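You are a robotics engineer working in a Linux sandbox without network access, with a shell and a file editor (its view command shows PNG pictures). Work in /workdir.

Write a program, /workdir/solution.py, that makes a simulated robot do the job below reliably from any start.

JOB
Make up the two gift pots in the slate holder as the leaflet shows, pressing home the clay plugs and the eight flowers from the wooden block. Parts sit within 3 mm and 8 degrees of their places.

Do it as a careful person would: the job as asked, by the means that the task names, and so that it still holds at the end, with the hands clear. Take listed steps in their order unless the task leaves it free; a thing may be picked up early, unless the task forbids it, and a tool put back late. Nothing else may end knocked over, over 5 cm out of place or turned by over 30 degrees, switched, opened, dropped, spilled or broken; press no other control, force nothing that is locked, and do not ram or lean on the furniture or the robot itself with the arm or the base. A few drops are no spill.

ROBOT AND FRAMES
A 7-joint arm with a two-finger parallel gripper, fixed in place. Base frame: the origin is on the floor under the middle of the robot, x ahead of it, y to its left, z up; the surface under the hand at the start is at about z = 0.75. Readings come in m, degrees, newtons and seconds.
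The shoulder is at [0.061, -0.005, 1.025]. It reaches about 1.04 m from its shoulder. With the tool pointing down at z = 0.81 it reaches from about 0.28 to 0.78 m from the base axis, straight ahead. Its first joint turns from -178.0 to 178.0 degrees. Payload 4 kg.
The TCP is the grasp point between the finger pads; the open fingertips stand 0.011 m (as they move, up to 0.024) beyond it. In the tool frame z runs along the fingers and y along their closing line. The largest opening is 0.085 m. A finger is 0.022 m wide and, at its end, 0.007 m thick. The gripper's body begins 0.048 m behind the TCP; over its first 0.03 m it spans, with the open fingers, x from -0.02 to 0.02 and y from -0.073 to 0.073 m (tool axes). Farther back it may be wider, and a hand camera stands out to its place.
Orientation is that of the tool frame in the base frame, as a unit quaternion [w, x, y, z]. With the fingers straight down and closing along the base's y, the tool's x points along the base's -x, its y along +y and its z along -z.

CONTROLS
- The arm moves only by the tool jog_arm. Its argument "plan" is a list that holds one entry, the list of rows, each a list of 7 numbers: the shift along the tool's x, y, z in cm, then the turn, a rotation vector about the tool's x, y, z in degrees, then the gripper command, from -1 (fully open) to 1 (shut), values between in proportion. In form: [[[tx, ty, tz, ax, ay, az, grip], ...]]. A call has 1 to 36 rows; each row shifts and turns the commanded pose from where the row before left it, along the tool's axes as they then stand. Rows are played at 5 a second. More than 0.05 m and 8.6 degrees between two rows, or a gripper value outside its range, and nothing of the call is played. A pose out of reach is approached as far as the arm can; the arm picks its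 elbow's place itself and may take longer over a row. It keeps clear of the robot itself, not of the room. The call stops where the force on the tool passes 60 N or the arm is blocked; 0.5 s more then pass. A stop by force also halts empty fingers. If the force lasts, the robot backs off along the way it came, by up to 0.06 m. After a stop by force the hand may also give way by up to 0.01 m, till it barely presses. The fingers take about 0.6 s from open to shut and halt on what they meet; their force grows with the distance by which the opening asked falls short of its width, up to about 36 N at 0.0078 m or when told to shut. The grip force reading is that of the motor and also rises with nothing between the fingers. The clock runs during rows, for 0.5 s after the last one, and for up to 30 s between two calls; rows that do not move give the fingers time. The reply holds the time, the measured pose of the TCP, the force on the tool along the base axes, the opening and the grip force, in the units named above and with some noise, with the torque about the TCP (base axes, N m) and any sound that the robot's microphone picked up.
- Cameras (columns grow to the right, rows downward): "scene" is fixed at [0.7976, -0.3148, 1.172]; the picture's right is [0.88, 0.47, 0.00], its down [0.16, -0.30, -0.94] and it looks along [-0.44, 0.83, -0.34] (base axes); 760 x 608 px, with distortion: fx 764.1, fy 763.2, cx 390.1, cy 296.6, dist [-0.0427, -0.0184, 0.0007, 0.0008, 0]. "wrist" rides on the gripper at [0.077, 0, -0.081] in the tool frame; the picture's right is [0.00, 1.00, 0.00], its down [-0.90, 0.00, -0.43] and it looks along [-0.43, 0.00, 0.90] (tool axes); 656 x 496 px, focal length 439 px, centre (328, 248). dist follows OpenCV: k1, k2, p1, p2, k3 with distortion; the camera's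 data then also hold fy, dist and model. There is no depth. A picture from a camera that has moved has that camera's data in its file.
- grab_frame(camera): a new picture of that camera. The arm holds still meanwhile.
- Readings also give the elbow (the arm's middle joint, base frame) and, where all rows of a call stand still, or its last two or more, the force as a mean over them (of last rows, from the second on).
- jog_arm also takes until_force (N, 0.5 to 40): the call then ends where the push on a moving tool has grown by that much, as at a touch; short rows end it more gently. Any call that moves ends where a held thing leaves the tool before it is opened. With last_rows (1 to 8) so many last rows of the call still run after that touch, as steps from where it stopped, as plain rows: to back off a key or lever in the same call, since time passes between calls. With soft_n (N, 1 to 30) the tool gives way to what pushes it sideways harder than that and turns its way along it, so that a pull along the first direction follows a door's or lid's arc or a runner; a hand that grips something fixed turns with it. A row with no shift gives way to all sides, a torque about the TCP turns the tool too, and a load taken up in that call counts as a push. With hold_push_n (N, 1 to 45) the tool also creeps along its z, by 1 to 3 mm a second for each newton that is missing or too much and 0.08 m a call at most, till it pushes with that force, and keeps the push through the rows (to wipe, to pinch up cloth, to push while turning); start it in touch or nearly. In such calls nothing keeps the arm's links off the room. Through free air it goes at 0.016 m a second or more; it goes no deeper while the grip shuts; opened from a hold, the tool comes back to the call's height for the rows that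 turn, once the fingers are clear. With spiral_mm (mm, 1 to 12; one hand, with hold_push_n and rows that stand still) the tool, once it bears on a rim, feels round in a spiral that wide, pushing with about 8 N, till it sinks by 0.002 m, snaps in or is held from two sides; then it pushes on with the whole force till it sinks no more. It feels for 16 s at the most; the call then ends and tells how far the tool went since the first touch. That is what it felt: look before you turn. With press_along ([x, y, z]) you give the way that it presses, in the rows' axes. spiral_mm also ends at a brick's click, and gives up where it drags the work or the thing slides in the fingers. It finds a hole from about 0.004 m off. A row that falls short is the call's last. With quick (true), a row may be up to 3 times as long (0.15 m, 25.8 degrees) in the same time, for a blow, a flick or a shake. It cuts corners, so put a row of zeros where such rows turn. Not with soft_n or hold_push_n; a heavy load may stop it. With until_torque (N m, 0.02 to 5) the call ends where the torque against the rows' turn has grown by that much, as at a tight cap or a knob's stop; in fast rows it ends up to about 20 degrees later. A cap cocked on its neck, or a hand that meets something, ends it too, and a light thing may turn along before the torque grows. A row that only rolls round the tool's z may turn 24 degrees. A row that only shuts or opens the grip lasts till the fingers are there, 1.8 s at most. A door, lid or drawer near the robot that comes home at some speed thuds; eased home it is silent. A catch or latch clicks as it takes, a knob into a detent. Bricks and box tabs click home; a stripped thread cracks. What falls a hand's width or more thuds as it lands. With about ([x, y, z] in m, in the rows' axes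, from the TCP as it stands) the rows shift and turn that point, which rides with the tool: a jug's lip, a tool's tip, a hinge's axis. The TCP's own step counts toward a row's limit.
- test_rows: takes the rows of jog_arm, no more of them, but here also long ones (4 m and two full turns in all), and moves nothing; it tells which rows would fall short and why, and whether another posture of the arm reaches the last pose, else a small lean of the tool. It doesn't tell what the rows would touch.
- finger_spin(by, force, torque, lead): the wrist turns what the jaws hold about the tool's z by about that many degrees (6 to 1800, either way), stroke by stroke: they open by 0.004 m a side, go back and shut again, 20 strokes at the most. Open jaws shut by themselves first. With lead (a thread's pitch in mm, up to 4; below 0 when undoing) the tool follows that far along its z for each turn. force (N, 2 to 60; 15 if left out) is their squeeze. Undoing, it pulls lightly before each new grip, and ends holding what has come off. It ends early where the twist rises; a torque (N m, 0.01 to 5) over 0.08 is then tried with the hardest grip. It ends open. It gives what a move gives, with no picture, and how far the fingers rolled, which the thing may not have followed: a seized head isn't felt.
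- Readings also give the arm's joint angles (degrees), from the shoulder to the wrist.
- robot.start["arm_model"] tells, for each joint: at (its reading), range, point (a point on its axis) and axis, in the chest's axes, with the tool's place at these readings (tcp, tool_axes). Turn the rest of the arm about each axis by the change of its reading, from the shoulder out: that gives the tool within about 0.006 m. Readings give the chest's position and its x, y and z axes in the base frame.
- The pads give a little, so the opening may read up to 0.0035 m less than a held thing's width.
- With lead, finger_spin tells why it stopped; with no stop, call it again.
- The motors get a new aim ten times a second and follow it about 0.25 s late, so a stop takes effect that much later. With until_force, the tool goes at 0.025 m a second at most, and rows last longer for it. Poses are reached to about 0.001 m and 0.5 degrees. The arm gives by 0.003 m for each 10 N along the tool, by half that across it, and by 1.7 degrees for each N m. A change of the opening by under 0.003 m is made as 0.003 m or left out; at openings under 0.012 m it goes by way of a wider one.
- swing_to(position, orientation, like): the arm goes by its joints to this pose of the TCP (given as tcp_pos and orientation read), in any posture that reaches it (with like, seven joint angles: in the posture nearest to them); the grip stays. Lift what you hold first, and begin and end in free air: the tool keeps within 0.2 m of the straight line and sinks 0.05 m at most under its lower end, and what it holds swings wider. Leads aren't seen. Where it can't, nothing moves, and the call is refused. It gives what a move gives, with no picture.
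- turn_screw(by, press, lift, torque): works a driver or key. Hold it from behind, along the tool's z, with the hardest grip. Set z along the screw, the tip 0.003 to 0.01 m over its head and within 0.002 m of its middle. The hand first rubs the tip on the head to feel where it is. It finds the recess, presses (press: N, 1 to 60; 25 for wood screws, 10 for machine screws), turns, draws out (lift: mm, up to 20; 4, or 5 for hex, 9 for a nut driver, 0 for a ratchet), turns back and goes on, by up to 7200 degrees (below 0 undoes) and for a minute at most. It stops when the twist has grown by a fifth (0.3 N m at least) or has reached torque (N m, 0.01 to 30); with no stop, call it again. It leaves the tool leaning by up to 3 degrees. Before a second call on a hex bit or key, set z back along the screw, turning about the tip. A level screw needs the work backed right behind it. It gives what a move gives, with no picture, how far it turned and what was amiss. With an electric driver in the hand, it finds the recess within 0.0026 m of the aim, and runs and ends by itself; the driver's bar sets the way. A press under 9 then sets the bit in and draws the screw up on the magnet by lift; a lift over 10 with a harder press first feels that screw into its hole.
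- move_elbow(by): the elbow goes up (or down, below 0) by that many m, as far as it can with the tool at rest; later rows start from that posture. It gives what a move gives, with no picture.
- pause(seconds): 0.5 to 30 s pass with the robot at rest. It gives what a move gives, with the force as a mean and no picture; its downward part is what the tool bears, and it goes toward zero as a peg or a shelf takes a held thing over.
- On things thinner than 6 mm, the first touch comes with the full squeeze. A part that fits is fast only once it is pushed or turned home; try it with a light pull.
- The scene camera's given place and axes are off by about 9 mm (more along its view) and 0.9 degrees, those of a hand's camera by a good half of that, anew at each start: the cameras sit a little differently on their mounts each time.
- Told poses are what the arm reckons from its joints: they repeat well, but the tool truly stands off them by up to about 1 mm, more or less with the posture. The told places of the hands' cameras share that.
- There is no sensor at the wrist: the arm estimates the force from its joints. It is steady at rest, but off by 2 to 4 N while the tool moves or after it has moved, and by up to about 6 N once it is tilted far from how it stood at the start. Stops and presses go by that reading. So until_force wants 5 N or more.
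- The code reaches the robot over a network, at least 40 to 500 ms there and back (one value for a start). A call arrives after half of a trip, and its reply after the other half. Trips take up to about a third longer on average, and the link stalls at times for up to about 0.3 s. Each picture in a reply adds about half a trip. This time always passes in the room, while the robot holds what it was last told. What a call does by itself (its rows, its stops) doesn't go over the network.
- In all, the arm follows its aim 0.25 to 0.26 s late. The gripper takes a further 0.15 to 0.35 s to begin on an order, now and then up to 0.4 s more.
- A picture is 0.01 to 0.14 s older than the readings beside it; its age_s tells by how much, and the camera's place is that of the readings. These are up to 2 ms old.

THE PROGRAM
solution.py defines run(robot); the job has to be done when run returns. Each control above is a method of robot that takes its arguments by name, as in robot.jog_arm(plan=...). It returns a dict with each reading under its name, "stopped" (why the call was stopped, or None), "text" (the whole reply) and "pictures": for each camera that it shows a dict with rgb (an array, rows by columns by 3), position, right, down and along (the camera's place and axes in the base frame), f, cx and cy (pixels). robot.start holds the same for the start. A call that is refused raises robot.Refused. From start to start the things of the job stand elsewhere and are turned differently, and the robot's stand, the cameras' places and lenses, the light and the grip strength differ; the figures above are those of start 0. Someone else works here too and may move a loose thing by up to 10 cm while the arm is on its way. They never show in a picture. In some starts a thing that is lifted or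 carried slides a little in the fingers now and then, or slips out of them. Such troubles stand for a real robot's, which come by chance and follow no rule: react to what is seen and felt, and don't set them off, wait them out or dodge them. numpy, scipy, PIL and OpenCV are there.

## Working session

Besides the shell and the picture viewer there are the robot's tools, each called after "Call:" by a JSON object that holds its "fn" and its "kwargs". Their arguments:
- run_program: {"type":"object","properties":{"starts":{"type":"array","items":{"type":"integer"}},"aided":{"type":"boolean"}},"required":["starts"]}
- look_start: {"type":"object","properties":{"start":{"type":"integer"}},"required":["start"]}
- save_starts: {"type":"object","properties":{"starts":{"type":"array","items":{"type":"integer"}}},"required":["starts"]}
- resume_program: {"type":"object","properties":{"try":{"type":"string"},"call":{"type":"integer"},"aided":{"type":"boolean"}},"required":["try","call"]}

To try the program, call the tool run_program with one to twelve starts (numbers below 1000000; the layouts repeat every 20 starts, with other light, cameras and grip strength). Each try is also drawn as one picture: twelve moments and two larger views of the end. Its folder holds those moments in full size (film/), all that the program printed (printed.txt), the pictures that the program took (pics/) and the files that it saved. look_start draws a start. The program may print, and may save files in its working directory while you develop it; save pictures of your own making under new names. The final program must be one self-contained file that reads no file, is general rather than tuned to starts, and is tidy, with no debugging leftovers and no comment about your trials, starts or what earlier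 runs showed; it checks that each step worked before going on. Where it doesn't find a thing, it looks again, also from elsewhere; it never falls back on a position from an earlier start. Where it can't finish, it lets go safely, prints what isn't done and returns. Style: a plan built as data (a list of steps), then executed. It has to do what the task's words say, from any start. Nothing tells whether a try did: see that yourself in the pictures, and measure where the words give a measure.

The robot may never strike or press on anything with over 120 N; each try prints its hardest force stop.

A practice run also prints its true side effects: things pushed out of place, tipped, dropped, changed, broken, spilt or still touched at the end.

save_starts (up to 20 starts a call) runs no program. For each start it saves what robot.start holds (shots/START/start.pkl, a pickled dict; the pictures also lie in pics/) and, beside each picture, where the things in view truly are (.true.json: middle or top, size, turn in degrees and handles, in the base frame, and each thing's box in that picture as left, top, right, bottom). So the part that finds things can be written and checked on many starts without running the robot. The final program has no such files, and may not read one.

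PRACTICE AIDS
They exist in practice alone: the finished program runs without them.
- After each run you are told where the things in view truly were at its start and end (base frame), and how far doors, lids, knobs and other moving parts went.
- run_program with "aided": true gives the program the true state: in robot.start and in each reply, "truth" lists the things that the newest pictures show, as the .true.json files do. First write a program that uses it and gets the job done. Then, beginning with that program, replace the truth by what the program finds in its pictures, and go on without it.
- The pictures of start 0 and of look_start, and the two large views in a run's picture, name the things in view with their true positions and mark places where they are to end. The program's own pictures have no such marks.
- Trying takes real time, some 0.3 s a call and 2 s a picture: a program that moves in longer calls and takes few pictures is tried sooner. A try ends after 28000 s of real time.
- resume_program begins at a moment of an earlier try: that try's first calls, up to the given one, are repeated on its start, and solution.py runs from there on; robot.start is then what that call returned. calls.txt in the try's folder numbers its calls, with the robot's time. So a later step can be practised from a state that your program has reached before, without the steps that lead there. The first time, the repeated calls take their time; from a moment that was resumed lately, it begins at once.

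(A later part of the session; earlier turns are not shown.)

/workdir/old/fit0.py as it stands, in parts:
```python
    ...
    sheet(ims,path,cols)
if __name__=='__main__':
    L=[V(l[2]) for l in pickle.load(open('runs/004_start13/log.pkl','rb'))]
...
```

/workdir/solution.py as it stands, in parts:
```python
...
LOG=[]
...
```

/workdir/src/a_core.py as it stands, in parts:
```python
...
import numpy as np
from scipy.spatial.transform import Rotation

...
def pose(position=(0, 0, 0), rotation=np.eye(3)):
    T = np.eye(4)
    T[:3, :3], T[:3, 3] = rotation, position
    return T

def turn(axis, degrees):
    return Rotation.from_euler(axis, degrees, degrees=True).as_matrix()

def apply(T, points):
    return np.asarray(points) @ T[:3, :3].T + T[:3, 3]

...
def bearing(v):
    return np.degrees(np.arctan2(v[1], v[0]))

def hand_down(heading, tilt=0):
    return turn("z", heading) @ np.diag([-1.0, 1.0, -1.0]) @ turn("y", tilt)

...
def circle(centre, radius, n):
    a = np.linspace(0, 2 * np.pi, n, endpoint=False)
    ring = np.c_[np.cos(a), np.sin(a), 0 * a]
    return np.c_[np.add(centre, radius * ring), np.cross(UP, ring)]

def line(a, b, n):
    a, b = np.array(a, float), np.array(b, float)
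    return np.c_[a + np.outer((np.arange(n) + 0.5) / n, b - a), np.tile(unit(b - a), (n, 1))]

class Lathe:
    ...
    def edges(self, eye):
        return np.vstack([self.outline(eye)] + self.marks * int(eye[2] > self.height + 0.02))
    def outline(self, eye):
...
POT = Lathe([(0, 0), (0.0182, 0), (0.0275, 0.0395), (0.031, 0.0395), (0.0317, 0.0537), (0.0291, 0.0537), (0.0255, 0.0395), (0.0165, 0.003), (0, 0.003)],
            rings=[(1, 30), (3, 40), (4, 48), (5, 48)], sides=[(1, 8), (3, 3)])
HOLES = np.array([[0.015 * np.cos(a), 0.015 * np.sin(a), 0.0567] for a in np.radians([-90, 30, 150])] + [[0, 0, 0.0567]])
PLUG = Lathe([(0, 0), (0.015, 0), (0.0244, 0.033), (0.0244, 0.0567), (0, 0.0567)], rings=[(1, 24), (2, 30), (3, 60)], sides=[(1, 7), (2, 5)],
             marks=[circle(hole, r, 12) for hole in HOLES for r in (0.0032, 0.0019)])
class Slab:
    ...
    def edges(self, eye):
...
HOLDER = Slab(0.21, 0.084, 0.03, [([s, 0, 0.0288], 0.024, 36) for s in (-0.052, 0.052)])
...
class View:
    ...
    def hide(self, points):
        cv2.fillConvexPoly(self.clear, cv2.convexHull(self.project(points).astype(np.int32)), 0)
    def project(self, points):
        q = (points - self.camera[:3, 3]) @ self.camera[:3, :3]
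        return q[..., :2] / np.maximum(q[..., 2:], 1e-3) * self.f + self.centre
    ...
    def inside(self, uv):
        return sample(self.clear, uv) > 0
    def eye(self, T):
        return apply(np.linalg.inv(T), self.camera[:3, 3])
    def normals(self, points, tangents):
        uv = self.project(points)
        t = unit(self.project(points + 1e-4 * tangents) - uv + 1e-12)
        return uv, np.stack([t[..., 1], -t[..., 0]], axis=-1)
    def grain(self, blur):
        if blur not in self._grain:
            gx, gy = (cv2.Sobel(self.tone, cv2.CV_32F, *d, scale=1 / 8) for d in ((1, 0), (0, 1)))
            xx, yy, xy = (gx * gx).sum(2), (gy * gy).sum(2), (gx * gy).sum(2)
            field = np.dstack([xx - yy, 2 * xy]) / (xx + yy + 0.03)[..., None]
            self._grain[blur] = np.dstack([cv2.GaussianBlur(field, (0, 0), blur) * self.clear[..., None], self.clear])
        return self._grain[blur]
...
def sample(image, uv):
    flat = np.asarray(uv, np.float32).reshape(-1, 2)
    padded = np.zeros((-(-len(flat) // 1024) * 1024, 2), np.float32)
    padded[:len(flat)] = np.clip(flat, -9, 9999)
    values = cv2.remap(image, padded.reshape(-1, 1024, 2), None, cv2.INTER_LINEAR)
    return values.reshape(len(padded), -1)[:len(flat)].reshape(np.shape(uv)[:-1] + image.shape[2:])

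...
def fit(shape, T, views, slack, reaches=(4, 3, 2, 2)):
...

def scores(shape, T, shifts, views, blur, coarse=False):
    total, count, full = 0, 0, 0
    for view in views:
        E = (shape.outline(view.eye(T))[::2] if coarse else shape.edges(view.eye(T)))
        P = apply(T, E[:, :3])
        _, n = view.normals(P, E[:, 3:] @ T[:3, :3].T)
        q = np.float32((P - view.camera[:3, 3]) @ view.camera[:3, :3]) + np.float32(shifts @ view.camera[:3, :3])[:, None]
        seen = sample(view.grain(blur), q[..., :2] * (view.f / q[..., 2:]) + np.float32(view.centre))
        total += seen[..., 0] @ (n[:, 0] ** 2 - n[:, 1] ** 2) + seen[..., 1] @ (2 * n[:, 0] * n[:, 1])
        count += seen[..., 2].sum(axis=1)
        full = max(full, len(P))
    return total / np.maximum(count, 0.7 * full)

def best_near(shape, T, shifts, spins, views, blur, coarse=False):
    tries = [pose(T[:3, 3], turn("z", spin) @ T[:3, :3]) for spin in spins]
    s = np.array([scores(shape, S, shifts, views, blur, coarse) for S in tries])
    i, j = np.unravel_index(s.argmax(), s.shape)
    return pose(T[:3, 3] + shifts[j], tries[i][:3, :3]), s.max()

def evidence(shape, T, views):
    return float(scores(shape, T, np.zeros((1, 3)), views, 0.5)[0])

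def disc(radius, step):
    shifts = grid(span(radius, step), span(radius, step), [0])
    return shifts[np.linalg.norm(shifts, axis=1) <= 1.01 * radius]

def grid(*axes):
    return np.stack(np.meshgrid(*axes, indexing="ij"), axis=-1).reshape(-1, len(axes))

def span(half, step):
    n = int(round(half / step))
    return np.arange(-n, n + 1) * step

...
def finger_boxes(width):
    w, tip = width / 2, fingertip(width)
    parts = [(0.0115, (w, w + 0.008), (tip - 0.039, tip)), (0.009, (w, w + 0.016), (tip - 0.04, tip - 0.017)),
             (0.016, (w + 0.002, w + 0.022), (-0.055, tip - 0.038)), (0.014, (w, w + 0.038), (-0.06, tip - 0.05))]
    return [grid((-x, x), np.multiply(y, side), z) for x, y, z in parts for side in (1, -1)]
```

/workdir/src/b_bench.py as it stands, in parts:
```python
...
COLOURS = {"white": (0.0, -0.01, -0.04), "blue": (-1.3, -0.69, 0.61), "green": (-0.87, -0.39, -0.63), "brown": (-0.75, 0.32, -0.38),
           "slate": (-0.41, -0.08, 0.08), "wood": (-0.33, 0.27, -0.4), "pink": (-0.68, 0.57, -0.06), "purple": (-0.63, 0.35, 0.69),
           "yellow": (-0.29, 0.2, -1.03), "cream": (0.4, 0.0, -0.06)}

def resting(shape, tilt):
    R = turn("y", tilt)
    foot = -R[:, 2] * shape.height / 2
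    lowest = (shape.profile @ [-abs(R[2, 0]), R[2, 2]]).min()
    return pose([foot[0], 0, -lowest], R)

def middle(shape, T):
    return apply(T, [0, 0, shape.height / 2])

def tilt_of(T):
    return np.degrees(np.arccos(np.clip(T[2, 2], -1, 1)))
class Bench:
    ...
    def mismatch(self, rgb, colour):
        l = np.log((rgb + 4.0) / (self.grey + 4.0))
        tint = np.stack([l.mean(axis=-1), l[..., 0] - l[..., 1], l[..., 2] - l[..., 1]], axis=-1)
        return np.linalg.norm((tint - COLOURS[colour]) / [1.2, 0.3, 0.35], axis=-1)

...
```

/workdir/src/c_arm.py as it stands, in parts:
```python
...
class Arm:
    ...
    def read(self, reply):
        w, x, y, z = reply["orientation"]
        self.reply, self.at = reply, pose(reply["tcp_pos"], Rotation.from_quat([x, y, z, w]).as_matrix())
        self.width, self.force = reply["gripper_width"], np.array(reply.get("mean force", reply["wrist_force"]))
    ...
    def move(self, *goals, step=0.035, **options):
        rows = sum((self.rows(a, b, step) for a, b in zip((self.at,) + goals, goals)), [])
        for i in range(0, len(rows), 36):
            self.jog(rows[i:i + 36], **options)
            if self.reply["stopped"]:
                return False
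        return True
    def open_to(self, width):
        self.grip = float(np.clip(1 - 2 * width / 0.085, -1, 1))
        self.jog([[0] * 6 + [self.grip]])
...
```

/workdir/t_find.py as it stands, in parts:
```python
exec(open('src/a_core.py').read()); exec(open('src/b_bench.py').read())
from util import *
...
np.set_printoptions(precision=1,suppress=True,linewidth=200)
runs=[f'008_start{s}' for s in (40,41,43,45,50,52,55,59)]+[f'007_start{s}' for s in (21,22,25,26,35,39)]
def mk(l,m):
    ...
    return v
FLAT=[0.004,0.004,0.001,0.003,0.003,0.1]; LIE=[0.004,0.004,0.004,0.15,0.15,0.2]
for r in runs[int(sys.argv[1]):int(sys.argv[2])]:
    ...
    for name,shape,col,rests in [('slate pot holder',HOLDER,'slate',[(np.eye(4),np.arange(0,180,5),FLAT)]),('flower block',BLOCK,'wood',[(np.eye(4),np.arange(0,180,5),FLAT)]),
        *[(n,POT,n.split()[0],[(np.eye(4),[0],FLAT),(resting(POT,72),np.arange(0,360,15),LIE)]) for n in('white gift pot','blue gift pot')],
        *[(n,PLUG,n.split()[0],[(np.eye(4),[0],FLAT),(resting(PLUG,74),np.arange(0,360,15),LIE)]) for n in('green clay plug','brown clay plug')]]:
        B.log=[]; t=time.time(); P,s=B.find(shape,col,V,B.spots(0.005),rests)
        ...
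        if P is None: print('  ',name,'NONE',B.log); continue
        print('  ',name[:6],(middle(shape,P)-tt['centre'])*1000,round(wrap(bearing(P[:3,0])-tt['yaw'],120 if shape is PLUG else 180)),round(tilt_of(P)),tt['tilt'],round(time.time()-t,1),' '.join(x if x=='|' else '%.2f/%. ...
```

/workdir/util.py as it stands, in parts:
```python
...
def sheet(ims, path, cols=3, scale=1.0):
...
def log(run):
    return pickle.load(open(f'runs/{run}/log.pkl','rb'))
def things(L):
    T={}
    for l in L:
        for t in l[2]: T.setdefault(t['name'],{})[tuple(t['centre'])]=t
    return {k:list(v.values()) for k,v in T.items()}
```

```bash
cd /workdir; cat > t_lie.py <<'E'
exec(open('src/a_core.py').read()); exec(open('src/b_bench.py').read())
from util import *
np.set_printoptions(precision=2,suppress=True,linewidth=200)
def mk(l,m):
    v=View(l[1],m)
    for b in finger_boxes(l[3]): v.hide(apply(v.tool,b))
    return v
def draw(v,shape,T,half=60,sc=3):
    uv=v.project(apply(T,shape.edges(v.eye(T))[:,:3])); c=uv.mean(0)
    M=np.array([[sc,0,sc*(half-c[0])],[0,sc,sc*(half-c[1])]],float)
    im=cv2.warpAffine(v.rgb,M,(2*half*sc,2*half*sc),flags=cv2.INTER_CUBIC)
    for p in (uv-c+half)*sc: cv2.circle(im,(int(round(p[0])),int(round(p[1]))),1,(255,0,0),-1)
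    return im
LIE=[0.004,0.004,0.001,0.05,0.05,0.2]
if __name__=='__main__':
  ims=[]
  for s in (40,41,45,52,55):
    m,L=log(f'008_start{s}'); T=things(L)
    for name,shape,tilt in(('white gift pot',POT,72),('brown clay plug',PLUG,74)):
        t=T[name][0]
        if t['tilt']<10: continue
        out=[]
        for l in L:
            if l[0]=='label': continue
            v=mk(l,m)
            if not v.inside(v.project(np.array(t['centre']))): continue
            P,sc=best_near(shape,pose([*t['centre'][:2],0.75])@resting(shape,tilt),disc(0.012,0.002),np.arange(0,360,6),[v],2,True)
            P,e=fit(shape,P,[v],LIE); out.append('%.2f/%.2f(%d)'%(sc,e,bearing(P[:3,2])))
            ims.append(draw(v,shape,P,*((45,3) if l[0]=='survey' else (67,2))))
        print(s,name,out,(middle(shape,P)-t['centre'])*1000)
  sheet(ims,'v/l.png',7)
E
python3 t_lie.py
```

```text
40 white gift pot ['0.26/0.33(1)', '0.20/0.33(21)', '0.22/0.18(174)'] [-58.2   6.3  -0.7]
41 white gift pot ['0.20/0.21(0)', '0.26/0.32(5)', '0.22/0.28(169)'] [-54.8    8.79  -0.16]
45 white gift pot ['0.41/0.49(-27)', '0.28/0.31(117)', '0.29/0.38(160)', '0.21/0.34(175)', '0.23/0.31(164)'] [-55.71   0.79   0.03]
45 brown clay plug ['0.26/0.35(-140)', '0.24/0.44(-13)', '0.29/0.36(-157)', '0.21/0.24(-17)'] [-8.92  3.04  0.01]
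52 white gift pot ['0.39/0.42(-13)', '0.25/0.40(-151)', '0.29/0.40(-152)'] [-41.64  -8.95  -1.08]
55 white gift pot ['0.32/0.47(-33)', '0.26/0.27(-105)'] [-44.04 -18.28  -0.51]
```

View /workdir/v/l.png

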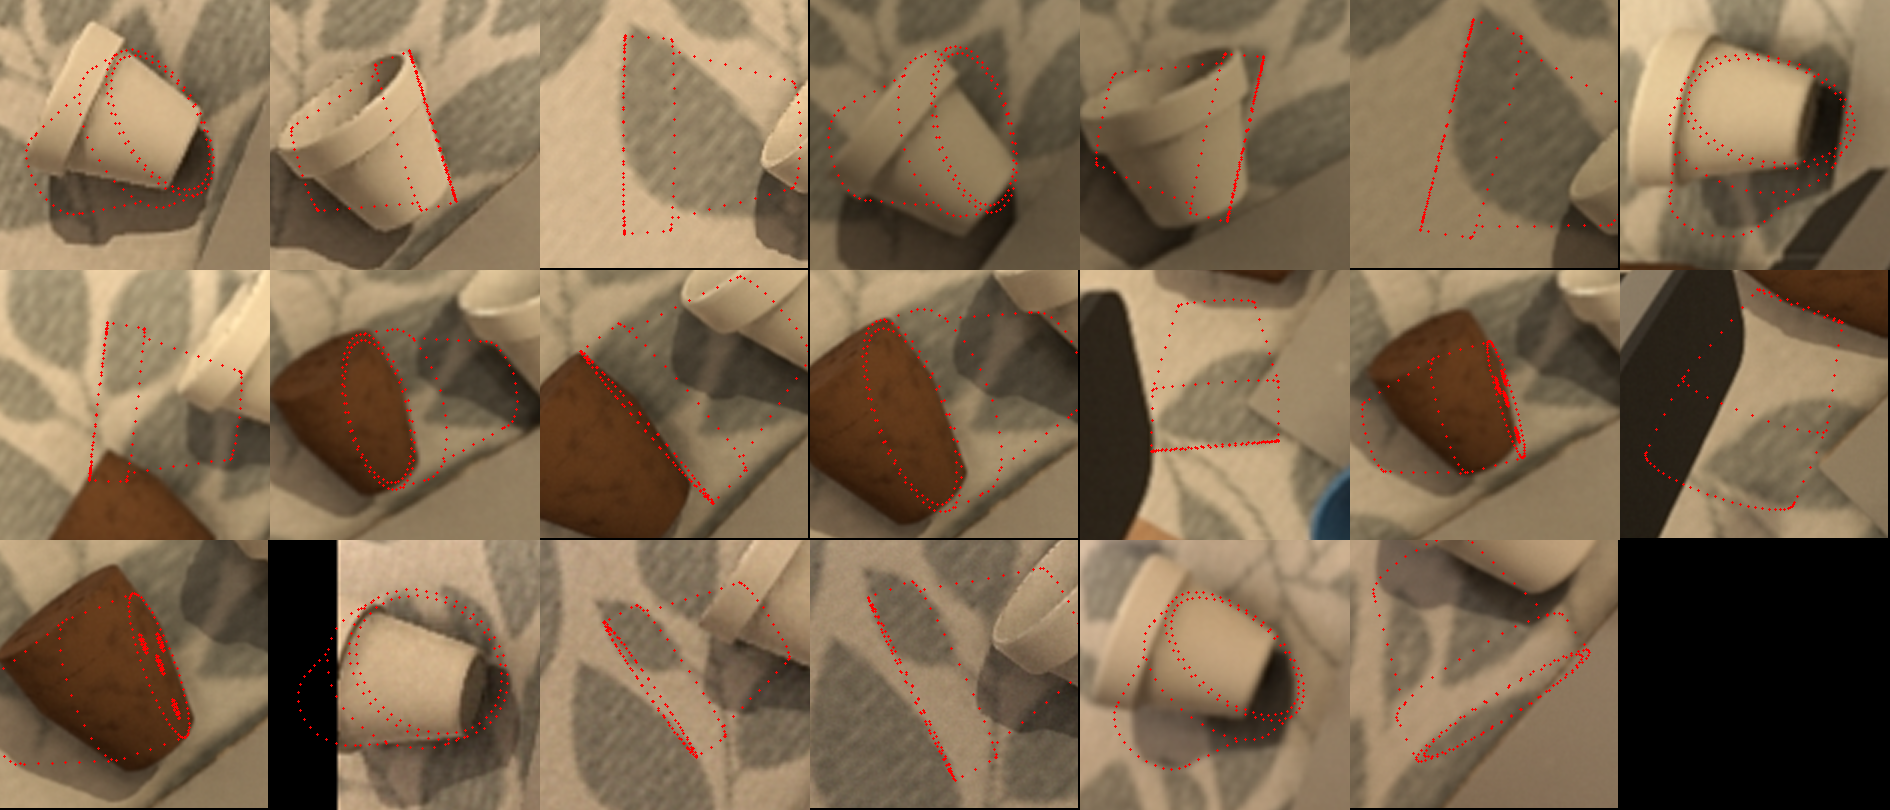

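```bash
cd /workdir; python3 - <<'E'
s=open('src/a_core.py').read()
a=s.index('def scores'); b=s.index('def evidence')
s=s[:a]+'''def scores(shape, T, shifts, views, blur, coarse=False):
    total, count, full = 0, 0, 0
    for view in views:
        E = (shape.outline(view.eye(T))[::2] if coarse else shape.edges(view.eye(T)))
        P = apply(T, E[:, :3])
        uv, n = view.normals(P, E[:, 3:] @ T[:3, :3].T)
        weight = 1 / np.exp(-cdist(uv, uv, "sqeuclidean") / 16).sum(axis=1)
        q = np.float32((P - view.camera[:3, 3]) @ view.camera[:3, :3]) + np.float32(shifts @ view.camera[:3, :3])[:, None]
        seen = sample(view.grain(blur), q[..., :2] * (view.f / q[..., 2:]) + np.float32(view.centre))
        total += seen[..., 0] @ (weight * (n[:, 0] ** 2 - n[:, 1] ** 2)) + seen[..., 1] @ (weight * 2 * n[:, 0] * n[:, 1])
        count += seen[..., 2] @ weight
        full = max(full, weight.sum())
    return total / np.maximum(count, 0.7 * full)

def middle(shape, T):
    return apply(T, [0, 0, shape.height / 2])

def best_near(shape, T, shifts, spins, views, blur, coarse=False):
    pivot = middle(shape, T)
    tries = [pose(pivot, turn("z", spin)) @ pose(-pivot) @ T for spin in spins]
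    s = np.array([scores(shape, S, shifts, views, blur, coarse) for S in tries])
    i, j = np.unravel_index(s.argmax(), s.shape)
    return pose(shifts[j]) @ tries[i], s.max()

'''+s[b:]
s=s.replace("from scipy.spatial.transform","from scipy.spatial.distance import cdist\nfrom scipy.spatial.transform")
open('src/a_core.py','w').write(s)
s=open('src/b_bench.py').read()
s=s.replace('''def middle(shape, T):
    return apply(T, [0, 0, shape.height / 2])

''','')
open('src/b_bench.py','w').write(s)
E
python3 t_lie.py
```

```text
40 white gift pot ['0.40/0.75(134)', '0.39/0.76(134)', '0.46/0.81(134)'] [-0.55 -0.76 -0.63]
41 white gift pot ['0.36/0.72(135)', '0.42/0.77(134)', '0.47/0.82(134)'] [-2.44 -0.43 -0.25]
45 white gift pot ['0.48/0.73(89)', '0.47/0.74(90)', '0.50/0.79(89)', '0.55/0.85(89)', '0.52/0.79(89)'] [ 0.97  0.82 -0.15]
45 brown clay plug ['0.40/0.61(91)', '0.49/0.60(90)', '0.48/0.67(91)', '0.49/0.66(90)'] [ 1.35  1.56 -0.34]
52 white gift pot ['0.42/0.47(-24)', '0.38/0.75(138)', '0.52/0.81(138)'] [ 0.22  2.18 -0.19]
55 white gift pot ['0.46/0.72(88)', '0.50/0.79(88)'] [-0.91 -0.39 -0.31]
```

View /workdir/v/l.png

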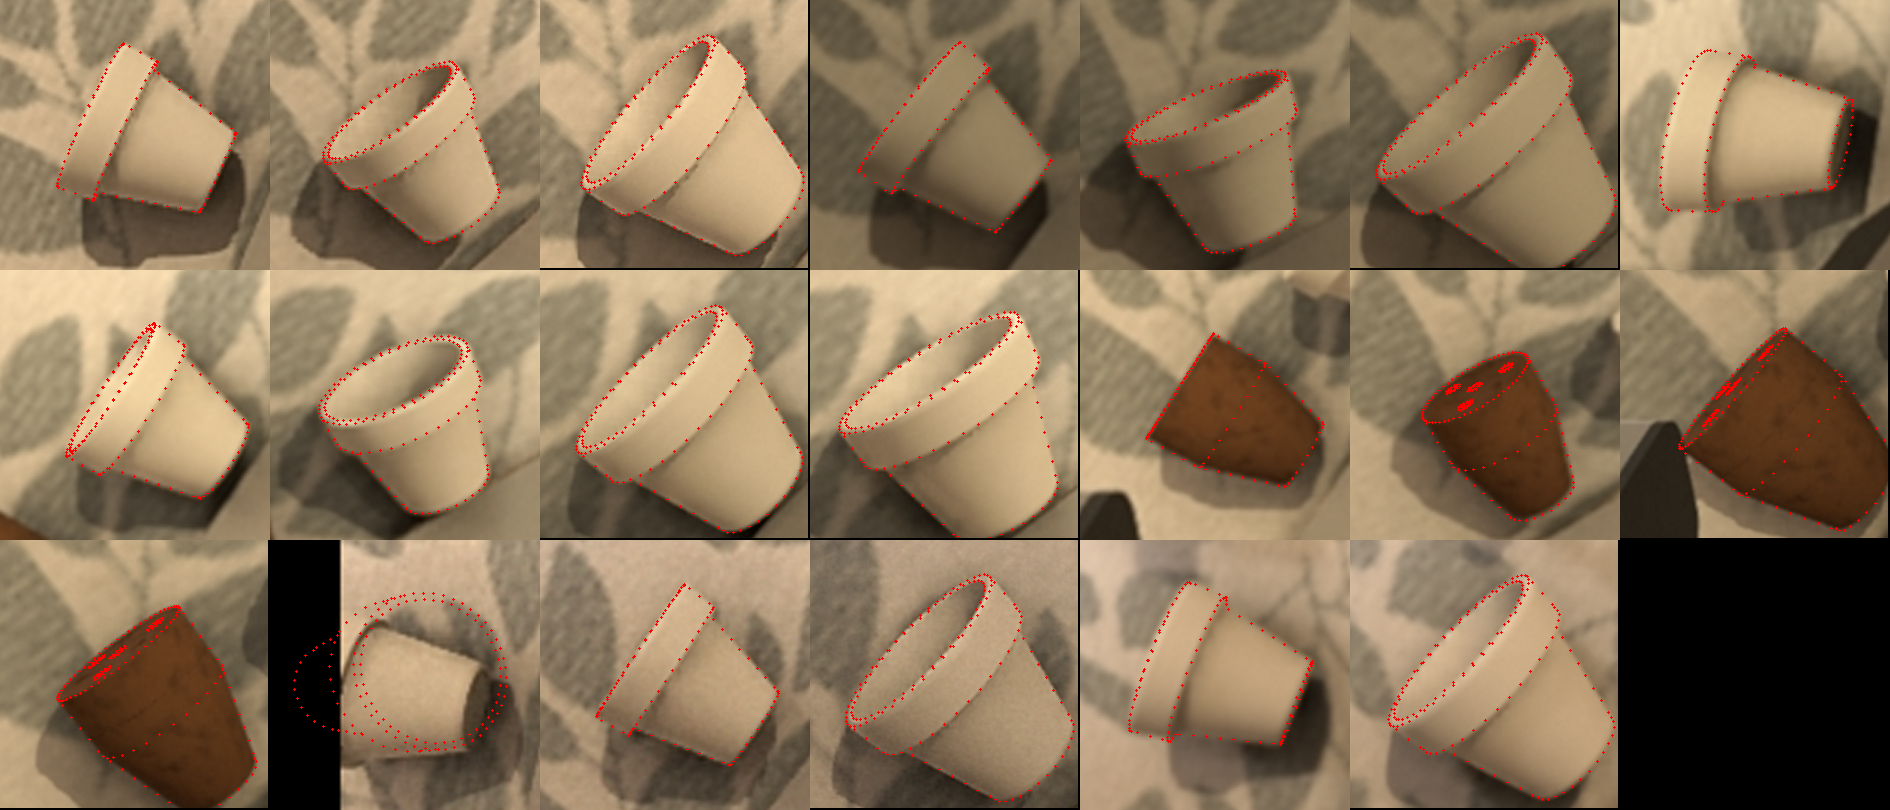

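```bash
cd /workdir; python3 - <<'E'
s=open('src/a_core.py').read()
s=s.replace("rings=[(1, 24), (2, 30), (3, 60)]","rings=[(1, 24), (3, 60)]")
open('src/a_core.py','w').write(s)
s=open('src/b_bench.py').read()
a=s.index('COLOURS'); b=s.index('def resting')
s=s[:a]+'''COLOURS = {"white": (-0.1, -0.01, -0.04, 1.3), "blue": (-1.3, -0.69, 0.61, 1.6), "green": (-0.87, -0.39, -0.63, 1.2),
           "brown": (-0.8, 0.32, -0.38, 0.9), "slate": (-0.55, -0.08, 0.08, 0.5), "wood": (-0.33, 0.27, -0.4, 0.9),
           "pink": (-0.68, 0.57, -0.06, 1.2), "purple": (-0.63, 0.35, 0.69, 1.2), "yellow": (-0.29, 0.2, -1.03, 1.2),
           "cream": (0.4, 0.0, -0.06, 0.6)}

'''+s[b:]
s=s.replace("return np.linalg.norm((tint - COLOURS[colour]) / [1.2, 0.3, 0.35], axis=-1)","""*usual, leeway = COLOURS[colour]
        leeway_tint = 0.22 + 0.25 * np.hypot(*usual[1:])
        return np.linalg.norm((tint - usual) / [leeway, leeway_tint, leeway_tint], axis=-1)""")
open('src/b_bench.py','w').write(s)
s=open('t_find.py').read()
s=s.replace("' '.join(x if x=='|' else '%.2f/%.2f/%.1f'%x for x in B.log)","' '.join(x if x=='|' else '%d/%d/%d'%(x[0]*100,x[1]*100,x[2]*10) for x in B.log)").replace("LIE=[0.004,0.004,0.004,0.15,0.15,0.2]","LIE=[0.004,0.004,0.002,0.08,0.08,0.2]").replace("np.arange(0,360,15)","np.arange(0,360,12)")
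open('t_find.py','w').write(s)
E
python3 t_find.py 0 4 > /tmp/a.txt & python3 t_find.py 4 8 > /tmp/b.txt; wait; cat /tmp/a.txt /tmp/b.txt
```

```text
008_start40 board [0.1 0.6] 0.6 0.56 0.56 0.19 0.25 [139. 119.  94.] 1.2
   slate  [ 0.5  0.7 -1. ] 0 0 0 5.0 48/86/10 23/40/10 21/26/2 21/34/1 |
   flower [1.  0.8 0.1] 1 0 0 2.0 48/82/10 42/82/10 27/49/8 19/31/8 |
   white  [-1.  -0.3 -2.5] -53 72 72 9.2 25/28/10 24/33/10 21/24/10 21/24/10 | 32/73/10 28/34/8 27/31/10 25/31/4 |
   blue g [-0.1  0.3 -1.4] 58 0 0 0.5 63/86/9 17/23/0 14/17/7 | 31/37/7 28/33/6 12/10/0 |
   green  [ 0.   0.3 -2.3] 0 0 0 0.3 51/87/10 | 24/35/10 |
   brown  [-0.9  0.4 -1.6] 0 0 0 1.4 44/86/9 21/22/8 20/24/10 17/21/9 | 35/32/1 33/27/9 30/41/10 22/21/9 |
008_start41 board [-2.8  0.3] 0.1 0.52 0.40 0.52 0.21 [100.  85.  65.] 1.0
   slate  [-0.8  0.1  0.3] 0 0 0 3.6 51/80/10 37/80/10 17/21/1 16/17/6 |
   flower [-0.8  1.8  0.4] 0 0 0 1.3 46/79/10 30/43/9 24/48/8 18/25/8 |
   white  [526.7 -87.1   0.6] 6 70 72 7.7 24/30/9 24/26/5 24/26/10 22/32/10 | 30/37/5 30/35/10 30/31/7 28/37/9 |
   blue g [-4.4  0.1 -0.3] 56 0 0 0.5 63/83/8 61/82/8 19/21/0 14/18/6 | 38/44/8 33/40/8 14/20/0 13/17/3 |
   green  [-2.6  0.8 -0.6] 0 0 0 0.6 56/85/10 18/18/0 9/19/6 8/18/6 | 28/31/10 13/18/5 6/12/4 |
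   brown  [-3.7  0.  -0.3] 2 0 0 1.6 50/73/9 20/25/10 17/19/10 17/19/1 | 32/48/2 28/36/10 25/25/1 25/31/10 |
008_start43 board [1.8 2.9] 0.4 0.60 0.60 0.28 0.28 [116.  97.  78.] 1.0
   slate  [ 1.4  2.9 -3.2] 0 0 0 4.6 47/78/10 30/39/10 23/39/9 19/22/6 |
   flower [ 2.1  2.3 -1.1] 0 0 0 2.5 46/78/9 27/44/10 26/45/9 21/28/6 |
   white  [ 0.5  3.2 -1.7] -64 0 0 9.5 56/73/10 28/40/10 23/38/10 22/28/8 | 26/35/10 26/34/10 26/33/10 26/37/10 |
   blue g [ 0.5  3.5 -1.1] -40 0 0 0.7 68/88/10 16/23/0 13/13/10 6/9/8 | 37/43/8 28/33/10 28/40/8 22/33/8 |
   green  [ 0.7  3.7 -1.4] 0 0 0 0.9 46/87/10 31/87/10 6/21/8 6/15/5 | 32/37/9 26/38/9 26/36/5 24/21/6 |
   brown  [ 0.9  3.2 -2.2] -1 0 0 2.1 45/86/8 17/16/9 16/24/7 14/13/2 | 23/30/8 22/30/9 21/31/9 19/25/3 |
008_start45 board [2.  1.2] -0.1 0.53 0.52 0.53 0.21 [142. 122.  94.] 1.3
   slate  [ 1.7  1.  -1.3] 0 0 0 4.8 54/82/10 30/39/10 20/31/9 20/23/9 |
   flower [-85.8 656.9  -8.5] 0 0 0 0.9 22/24/5 20/28/7 18/26/8 14/16/2 |
   white  [ 1.8  1.4 -2.6] 89 71 72 8.8 28/33/8 25/27/9 22/27/8 22/21/10 | 39/75/10 31/31/7 30/37/8 28/28/10 |
   blue g [ 2.   1.6 -1. ] 60 0 0 0.2 71/89/10 | 31/33/10 |
   green  [ 2.1  0.5 -1.4] 0 0 0 0.6 56/86/10 9/19/7 | 31/33/10 17/17/5 |
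   brown  [ 2.1  2.1 -1. ] -41 75 74 1.3 26/23/9 21/23/10 16/20/7 13/19/3 | 47/77/10 30/38/10 28/45/10 22/21/8 |
008_start50 board [1.5 4. ] -0.4 0.58 0.58 0.42 0.07 [119.  95.  77.] 1.2
   slate  [ 1.7  3.9 -2. ] 0 0 0 4.9 52/84/10 40/84/10 23/37/9 22/27/5 |
   flower [ 1.7  3.6 -0.6] 0 0 0 2.9 48/78/9 30/52/9 28/51/9 25/33/5 |
   white  [ 1.3  3.4 -0.7] -6 0 0 8.4 64/85/10 30/40/10 24/25/10 22/28/9 | 31/40/10 30/37/10 28/32/10 27/28/10 |
   blue g [ 2.4  3.7 -0.2] -7 0 0 0.2 67/89/10 | 40/46/8 |
   green  [ 1.8  2.7 -2.3] 0 0 0 0.4 46/84/10 | 27/38/10 |
   brown  [ 2.2  2.8 -1.5] 0 0 0 1.6 44/84/9 16/18/9 13/16/9 13/18/8 | 25/31/8 25/31/9 23/27/9 17/18/8 |
008_start52 board [1.4 2.4] 0.4 0.55 0.55 0.33 0.30 [131. 109.  87.] 1.0
   slate  [ 1.4  2.1 -2.3] 0 0 0 3.8 45/81/10 21/35/9 18/31/9 16/21/2 |
   flower [ 2.1  1.  -0.9] 1 0 0 1.6 52/81/10 35/57/9 27/45/8 16/18/7 |
   white  [ 0.2  2.8 -1. ] -68 72 72 8.5 27/31/10 25/32/9 21/20/1 21/31/10 | 33/72/10 32/36/3 27/52/6 27/36/10 |
   blue g [ 0.3  5.8 -8.9] -86 0 0 0.3 61/81/8 24/25/10 | 32/46/9 27/32/10 |
   green  [ 0.4  2.2 -1.6] 1 0 0 0.5 45/84/10 34/70/9 | 30/35/10 28/36/10 |
   brown  [ 0.6  2.  -1.7] 0 0 0 1.5 50/86/9 46/52/5 22/30/10 16/21/8 | 32/36/6 25/31/9 24/32/9 24/32/8 |
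008_start55 board [-0.4  0.2] 0.1 0.55 0.55 0.55 0.10 [117.  95.  74.] 1.0
   slate  [-0.3  0.  -1.1] 0 0 0 3.7 60/87/10 30/44/10 27/44/10 27/41/8 |
   flower [-0.3  0.1 -0.4] 0 0 0 2.2 61/86/10 39/56/10 23/26/10 22/26/10 |
   white  [-1.2 -0.5  0.2] -23 72 72 10.1 38/42/10 28/34/8 25/32/10 24/28/7 | 36/67/10 28/28/10 28/38/10 28/38/6 |
   blue g [-0.9 -0.3 -0.2] 8 0 0 0.3 69/85/10 | 46/53/9 |
   green  [-0.2  0.  -1. ] 1 0 0 0.3 56/86/9 | 31/36/9 |
   brown  [-0.6  0.2 -1. ] 0 0 0 2.0 56/85/9 33/28/7 23/25/10 18/30/5 | 31/38/8 28/34/9 28/35/5 28/24/7 |
008_start59 board [7.1 1.2] -0.3 0.37 0.35 0.31 0.19 [136. 119.  94.] 1.3
   slate  [ 4.1  2.  -1. ] 0 0 0 5.5 53/72/10 35/49/10 28/33/10 27/26/0 |
   flower [3.  1.  0.3] -1 0 0 1.7 53/70/9 41/50/9 30/39/8 23/20/10 |
   white  [ 5.4  1.4 -0.1] 81 0 0 9.5 66/82/10 28/31/9 27/31/9 26/33/10 | 32/43/10 32/35/10 27/35/8 26/28/9 |
   blue g [ 5.1  3.1 -0.4] -74 0 0 0.4 67/80/10 53/77/10 | 49/64/10 20/28/10 |
   green  [ 4.2  2.3 -2.2] -1 0 0 1.0 52/66/10 38/66/10 16/18/8 15/17/7 | 34/41/10 32/37/9 13/19/6 11/16/7 |
   brown  [ 3.2  4.3 -1.4] 1 0 0 1.8 54/71/10 28/28/4 25/27/10 21/20/1 | 37/45/10 30/41/8 28/27/10 21/35/4 |
```

```bash
cd /workdir; python3 -c "
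from util import *
import pickle
print({tuple(pickle.load(open(f'shots/{s}/start.pkl','rb'))['chest position']) for s in range(20)})
st=pickle.load(open('shots/0/start.pkl','rb')); print(st.keys()); print([(np.round(j['point'],3).tolist(),j['range']) for j in st['arm_model']['joints']] if 'joints' in st['arm_model'] else st['arm_model'])
m,L=log('006_start13')
ims=[np.clip(l[1]['rgb'][190:430,250:450]*1.3,0,255).astype(np.uint8) for l in L if l[0] in('lifted','aim','touch','pressed')]
sheet(ims,'v/m.png',6,1.6)
"
```

```text
{(0.0, -0.0, 1.0247), (-0.0002, 0.0001, 1.0249), (-0.0002, -0.0001, 1.0247), (0.0, 0.0001, 1.0249), (0.0001, 0.0001, 1.0247), (-0.0, -0.0001, 1.0247), (-0.0001, -0.0001, 1.0247), (-0.0, 0.0001, 1.0248), (-0.0, 0.0002, 1.0247), (-0.0001, 0.0, 1.0249), (-0.0, 0.0001, 1.0247), (-0.0, 0.0002, 1.0246), (-0.0001, 0.0, 1.0248), (0.0001, -0.0001, 1.0247), (0.0001, -0.0002, 1.0248), (-0.0001, 0.0, 1.0247), (0.0001, 0.0001, 1.0248), (0.0001, -0.0001, 1.0246), (0.0, 0.0002, 1.0249)}
dict_keys(['stopped', 'text', 't', 'tcp_pos', 'orientation', 'wrist_force', 'wrist_torque', 'gripper_width', 'gripper_force', 'joint angles', 'elbow', 'chest position', 'chest axes', 'pictures', 'arm_model'])
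{'at': [7.57, 11.27, -30.17, 89.23, 5.71, 80.99, 141.82], 'range': [[-175.0, 175.0], [-126.0, 126.0], [-175.0, 175.0], [2.0, 145.0], [-175.0, 175.0], [-117.0, 117.0], [-175.0, 175.0]], 'point': [[0.06, 0.0, -0.1284], [0.0607, -0.0053, 0.0], [0.1023, -0.0062, 0.2063], [0.1392, 0.0042, 0.4133], [0.2973, 0.1365, 0.3814], [0.3795, 0.2012, 0.3649], [0.3795, 0.2015, 0.1975]], 'axis': [[0.0, 0.0, 1.0], [-0.1318, 0.9913, 0.0], [-0.1938, -0.0258, -0.9807], [-0.6025, 0.792, 0.0983], [-0.7768, -0.6102, 0.1558], [-0.6178, 0.7864, -0.0001], [-0.0007, -0.0004, 1.0]], 'slides': [False, False, False, False, False, False, False], 'tcp': [0.3796, 0.2015, 0.0554], 'tool_axes': [[-1.0, 0.0005, -0.0007], [0.0005, 1.0, 0.0004], [0.0007, 0.0004, -1.0]]}
```

View /workdir/v/m.png

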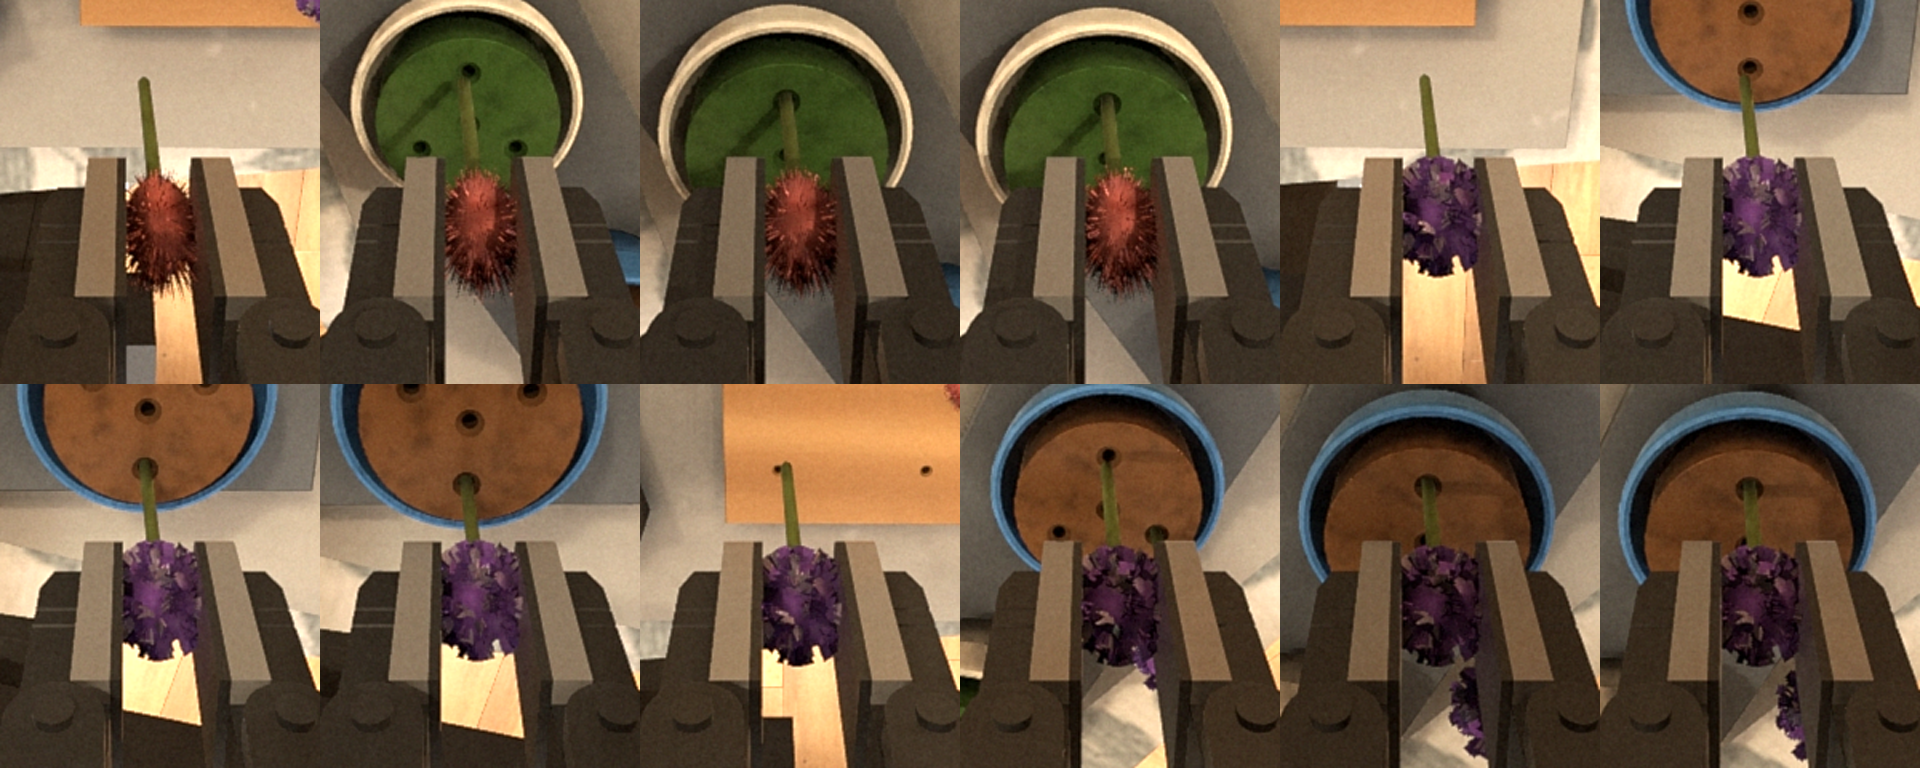

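```bash
cd /workdir; sed -i '/^SHOULDER = /d;/^BOARD_TOP = /d' src/c_arm.py; cat > collect.py <<'E'
import pickle
def run(robot):
    a = Arm(robot); LOG=[]
    for h in (118, 208):
        a.move(pose([0.52,0.12,0.93],hand_down(h)))
        LOG.append((robot.grab_frame(camera='scene')['pictures']['scene'],a.at.copy(),a.width))
        a.open_to(0.03)
    print(a.reply.keys())
    pickle.dump(LOG, open('log.pkl', 'wb'))
E
cat src/a_core.py src/b_bench.py src/c_arm.py collect.py > solution.py
```

```text
(no output)
```

Call:
{"fn": "run_program", "kwargs": {"starts": [0], "aided": true}}

```text
start 0: the program ran to its end; ended at 15 s after 6 calls; force stops 0; side effects: none; picture: runs/009_start0/film.png
truly, at the start (base frame, m): slate pot holder middle [0.554, 0.44, 0.774], turned -6.0 degrees; white gift pot middle [0.123, 0.634, 0.776], turned -173.0 degrees; blue gift pot middle [0.254, 0.657, 0.786], turned 122.0 degrees; green clay plug middle [0.288, 0.454, 0.788], turned -130.0 degrees; wired bunny tail middle [0.569, 0.208, 0.801], turned -44.0 degrees; wired bunny tail middle [0.647, 0.203, 0.801], turned -44.0 degrees; wired bunny tail middle [0.638, 0.28, 0.801], turned -44.0 degrees; wired cotton boll middle [0.715, 0.275, 0.815], turned -43.0 degrees; brown clay plug middle [0.305, 0.754, 0.788], turned 83.0 degrees; wired statice sprig middle [0.613, 0.167, 0.798], turned -44.0 degrees; wired statice sprig middle [0.604, 0.244, 0.798], turned -44.0 degrees; wired statice sprig middle [0.681, 0.239, 0.798], turned -44.0 degrees; wired straw flower middle [0.671, 0.316, 0.814], turned -44.0 degrees; grey project board middle [0.461, 0.414, 0.754], turned -44.0 degrees; flower block middle [0.642, 0.242, 0.771], turned -44.0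 degrees
truly, at the end (base frame, m): slate pot holder middle [0.554, 0.44, 0.774], turned -6.0 degrees; white gift pot middle [0.123, 0.634, 0.776], turned -173.0 degrees; blue gift pot middle [0.254, 0.657, 0.786], turned 122.0 degrees; wired bunny tail middle [0.569, 0.208, 0.801], turned -44.0 degrees; wired bunny tail middle [0.647, 0.203, 0.801], turned -44.0 degrees; wired bunny tail middle [0.638, 0.28, 0.801], turned -44.0 degrees; wired cotton boll middle [0.715, 0.275, 0.815], turned -43.0 degrees; brown clay plug middle [0.305, 0.754, 0.788], turned 83.0 degrees; wired statice sprig middle [0.613, 0.167, 0.798], turned -44.0 degrees; wired statice sprig middle [0.604, 0.244, 0.798], turned -44.0 degrees; wired statice sprig middle [0.681, 0.239, 0.798], turned -44.0 degrees; wired straw flower middle [0.671, 0.316, 0.814], turned -44.0 degrees; flower block middle [0.642, 0.242, 0.771], turned -44.0 degrees; grey project board middle [0.461, 0.414, 0.754], turned -44.0 degrees
dict_keys(['stopped', 'text', 't', 'tcp_pos', 'orientation', 'wrist_force', 'mean force', 'wrist_torque', 'gripper_width', 'gripper_force', 'joint angles', 'elbow', "joints allow a turn about the tool's z of", 'chest position', 'chest axes', 'truth', 'pictures'])
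```

```bash
cd /workdir; cat > t_hand.py <<'E'
exec(open('src/a_core.py').read())
from util import *
L=log('009_start0'); ims=[]
for k,(p,T,w) in enumerate(L):
    R=np.column_stack([p[k] for k in('right','down','along')])
    a=np.arange(-0.15,0.15,0.0004); z=np.arange(-0.25,0.04,0.0004)
    ax=0 if abs(T[:3,0]@p['right'])>0.7 else 1
    P=np.zeros((len(z),len(a),3)); P[...,ax]=a[None]; P[...,2]=z[:,None]
    q=(apply(T,P)-p['position'])@R; uv=q[...,:2]/q[...,2:]*p['f']+[p['cx'],p['cy']]
    im=(255*(sample(p['rgb'],uv)/255.)**0.55).astype(np.uint8)
    for v in np.arange(-0.14,0.15,0.02):
        i=int((v+0.15)/0.0004); cv2.line(im,(i,0),(i,len(z)),(0,255,0),1); cv2.putText(im,'%d'%round(v*1000),(i+2,len(z)-5),0,0.4,(255,255,0))
    for v in np.arange(-0.24,0.04,0.02):
        i=int((v+0.25)/0.0004); cv2.line(im,(0,i),(len(a),i),(0,255,0),1); cv2.putText(im,'%d'%round(v*1000),(2,i-2),0,0.4,(255,255,0))
    ims.append(im); print(ax)
sheet(ims,'v/m.png',2)
E
python3 t_hand.py
```

```text
1
0
```

View /workdir/v/m.png

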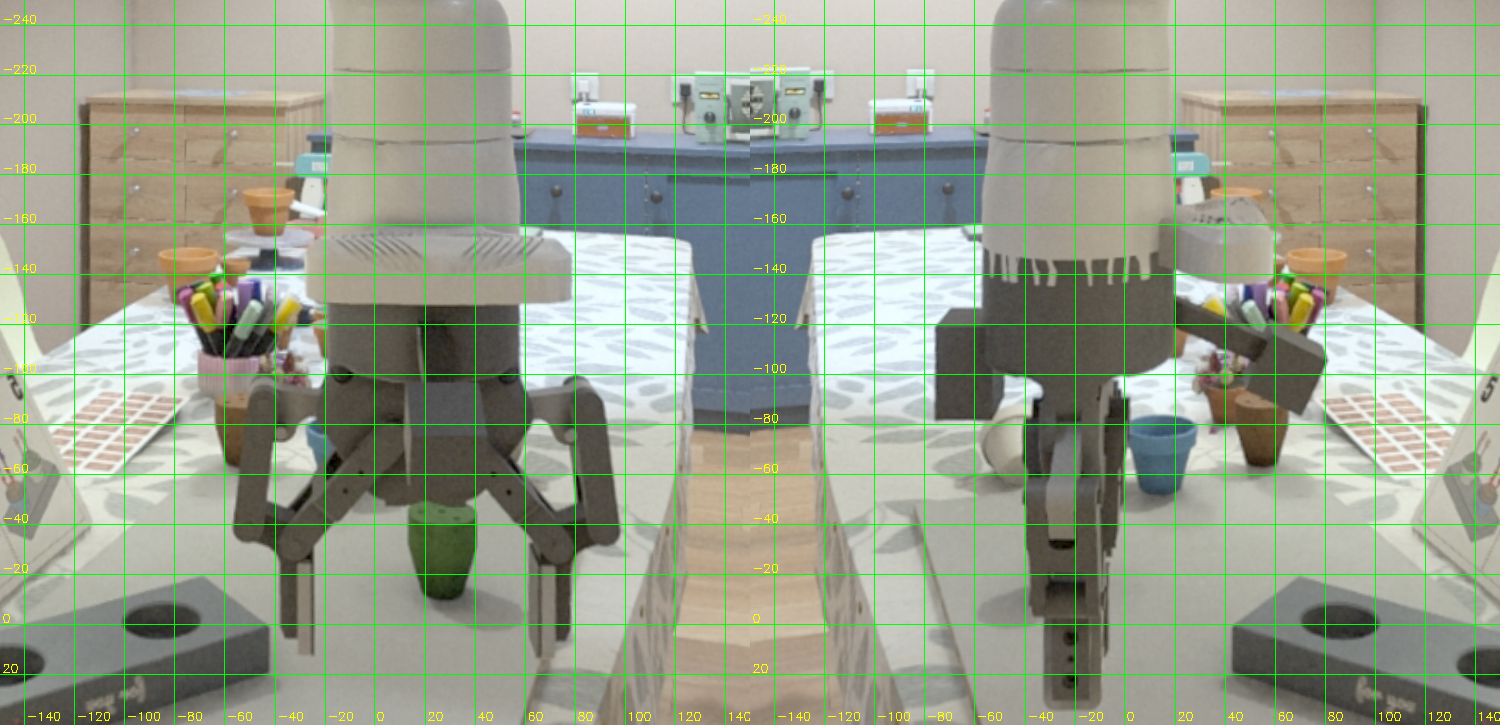

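```bash
cd /workdir; cat > t_label.py <<'E'
exec(open('src/a_core.py').read()); exec(open('src/b_bench.py').read())
from util import *
from t_lie import mk
np.set_printoptions(precision=2,suppress=True,linewidth=200)
FLAT=[0.004,0.004,0.001,0.003,0.003,0.1]
def lettering(view, T):
    face = apply(T, grid(span(0.018, 0.001), [-0.042], np.arange(0.001, 0.03, 0.001))).reshape(-1, 29, 3)
    uv = view.project(face)
    tall = np.linalg.norm(uv[0, 0] - uv[0, -1])
    if view.eye(T)[1] > -0.08 or not view.inside(uv).all(): return None
    light = np.log(sample(view.rgb, uv).mean(axis=2) + 4)
    return round(float(np.median(light[:, 10:20].max(axis=1) - np.maximum(light[:, :10].min(axis=1), light[:, 20:].min(axis=1)))),2), round(float(view.eye(T)[1]/view.eye(T)[2]),2)
for r in [f'008_start{s}' for s in (40,41,43,45,50,52,55,59)]+[f'007_start{s}' for s in (21,22,25,26,35,39)]:
    m,L=log(r); L=[l for l in L if l[0]!='scene' and l[0]!='start']; t=things(L)['slate pot holder'][0]
    H=pose([*t['centre'][:2],0.759],turn('z',t['yaw'])); F=[];B=[]
    for l in L:
        v=mk(l,m); T,e=fit(HOLDER,H,[v],FLAT,(6,4,3,2))
        if e<0.5: continue
        F.append(lettering(v,T)); B.append(lettering(v,T@pose(rotation=turn('z',180))))
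    print(r,'front',[f for f in F if f],'back',[f for f in B if f])
m,L=log('006_start13')
for l in L:
    if l[0] in('lifted','aim'):
        im=l[1]['rgb']; print(l[0], im[262:270,340:343].mean((0,1)), im[230:260,280:300].mean((0,1)), im[215:225,315:325].mean((0,1)))
E
python3 t_label.py
```

```text
008_start40 front [(0.86, -0.52)] back [(-0.01, -0.38)]
008_start41 front [(0.46, -0.35), (0.79, -0.52)] back [(0.0, -0.56)]
008_start43 front [(0.12, -0.17), (0.92, -0.51)] back [(0.01, -0.41), (0.07, -0.52)]
008_start45 front [] back [(0.0, -0.33), (0.01, -0.5)]
008_start50 front [(0.84, -0.38), (0.9, -0.52)] back [(0.01, -0.31), (0.0, -0.5)]
008_start52 front [(0.94, -0.5)] back [(0.06, -0.52)]
008_start55 front [(0.05, -0.28), (0.69, -0.49)] back [(-0.01, -0.4), (0.0, -0.52)]
008_start59 front [(0.22, -0.26), (0.02, -0.17), (0.76, -0.49)] back [(0.0, -0.34)]
007_start21 front [(0.74, -0.43)] back [(0.0, -0.43)]
007_start22 front [(0.88, -0.32), (0.8, -0.31), (0.78, -0.32)] back []
007_start25 front [] back []
007_start26 front [(0.24, -0.2), (0.23, -0.19)] back []
007_start35 front [] back [(0.0, -0.34)]
007_start39 front [] back [(0.08, -0.21)]
lifted [73.38 68.62 27.83] [160.2  141.46 117.74] [149.42 129.86 107.66]
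aim [69.29 66.42 27.92] [44.68 47.24 22.35] [43.32 54.48 19.94]
lifted [82.62 75.62 35.25] [159.52 140.16 116.31] [149.19 129.13 107.01]
aim [73.62 69.83 32.21] [90.22 88.06 84.07] [107.67  66.38  37.67]
lifted [86.42 72.75 30.17] [121.5  105.87  88.11] [182.64 125.64  72.59]
aim [76.33 70.04 31.04] [56.66 35.27 20.17] [85.05 50.29 25.55]
```

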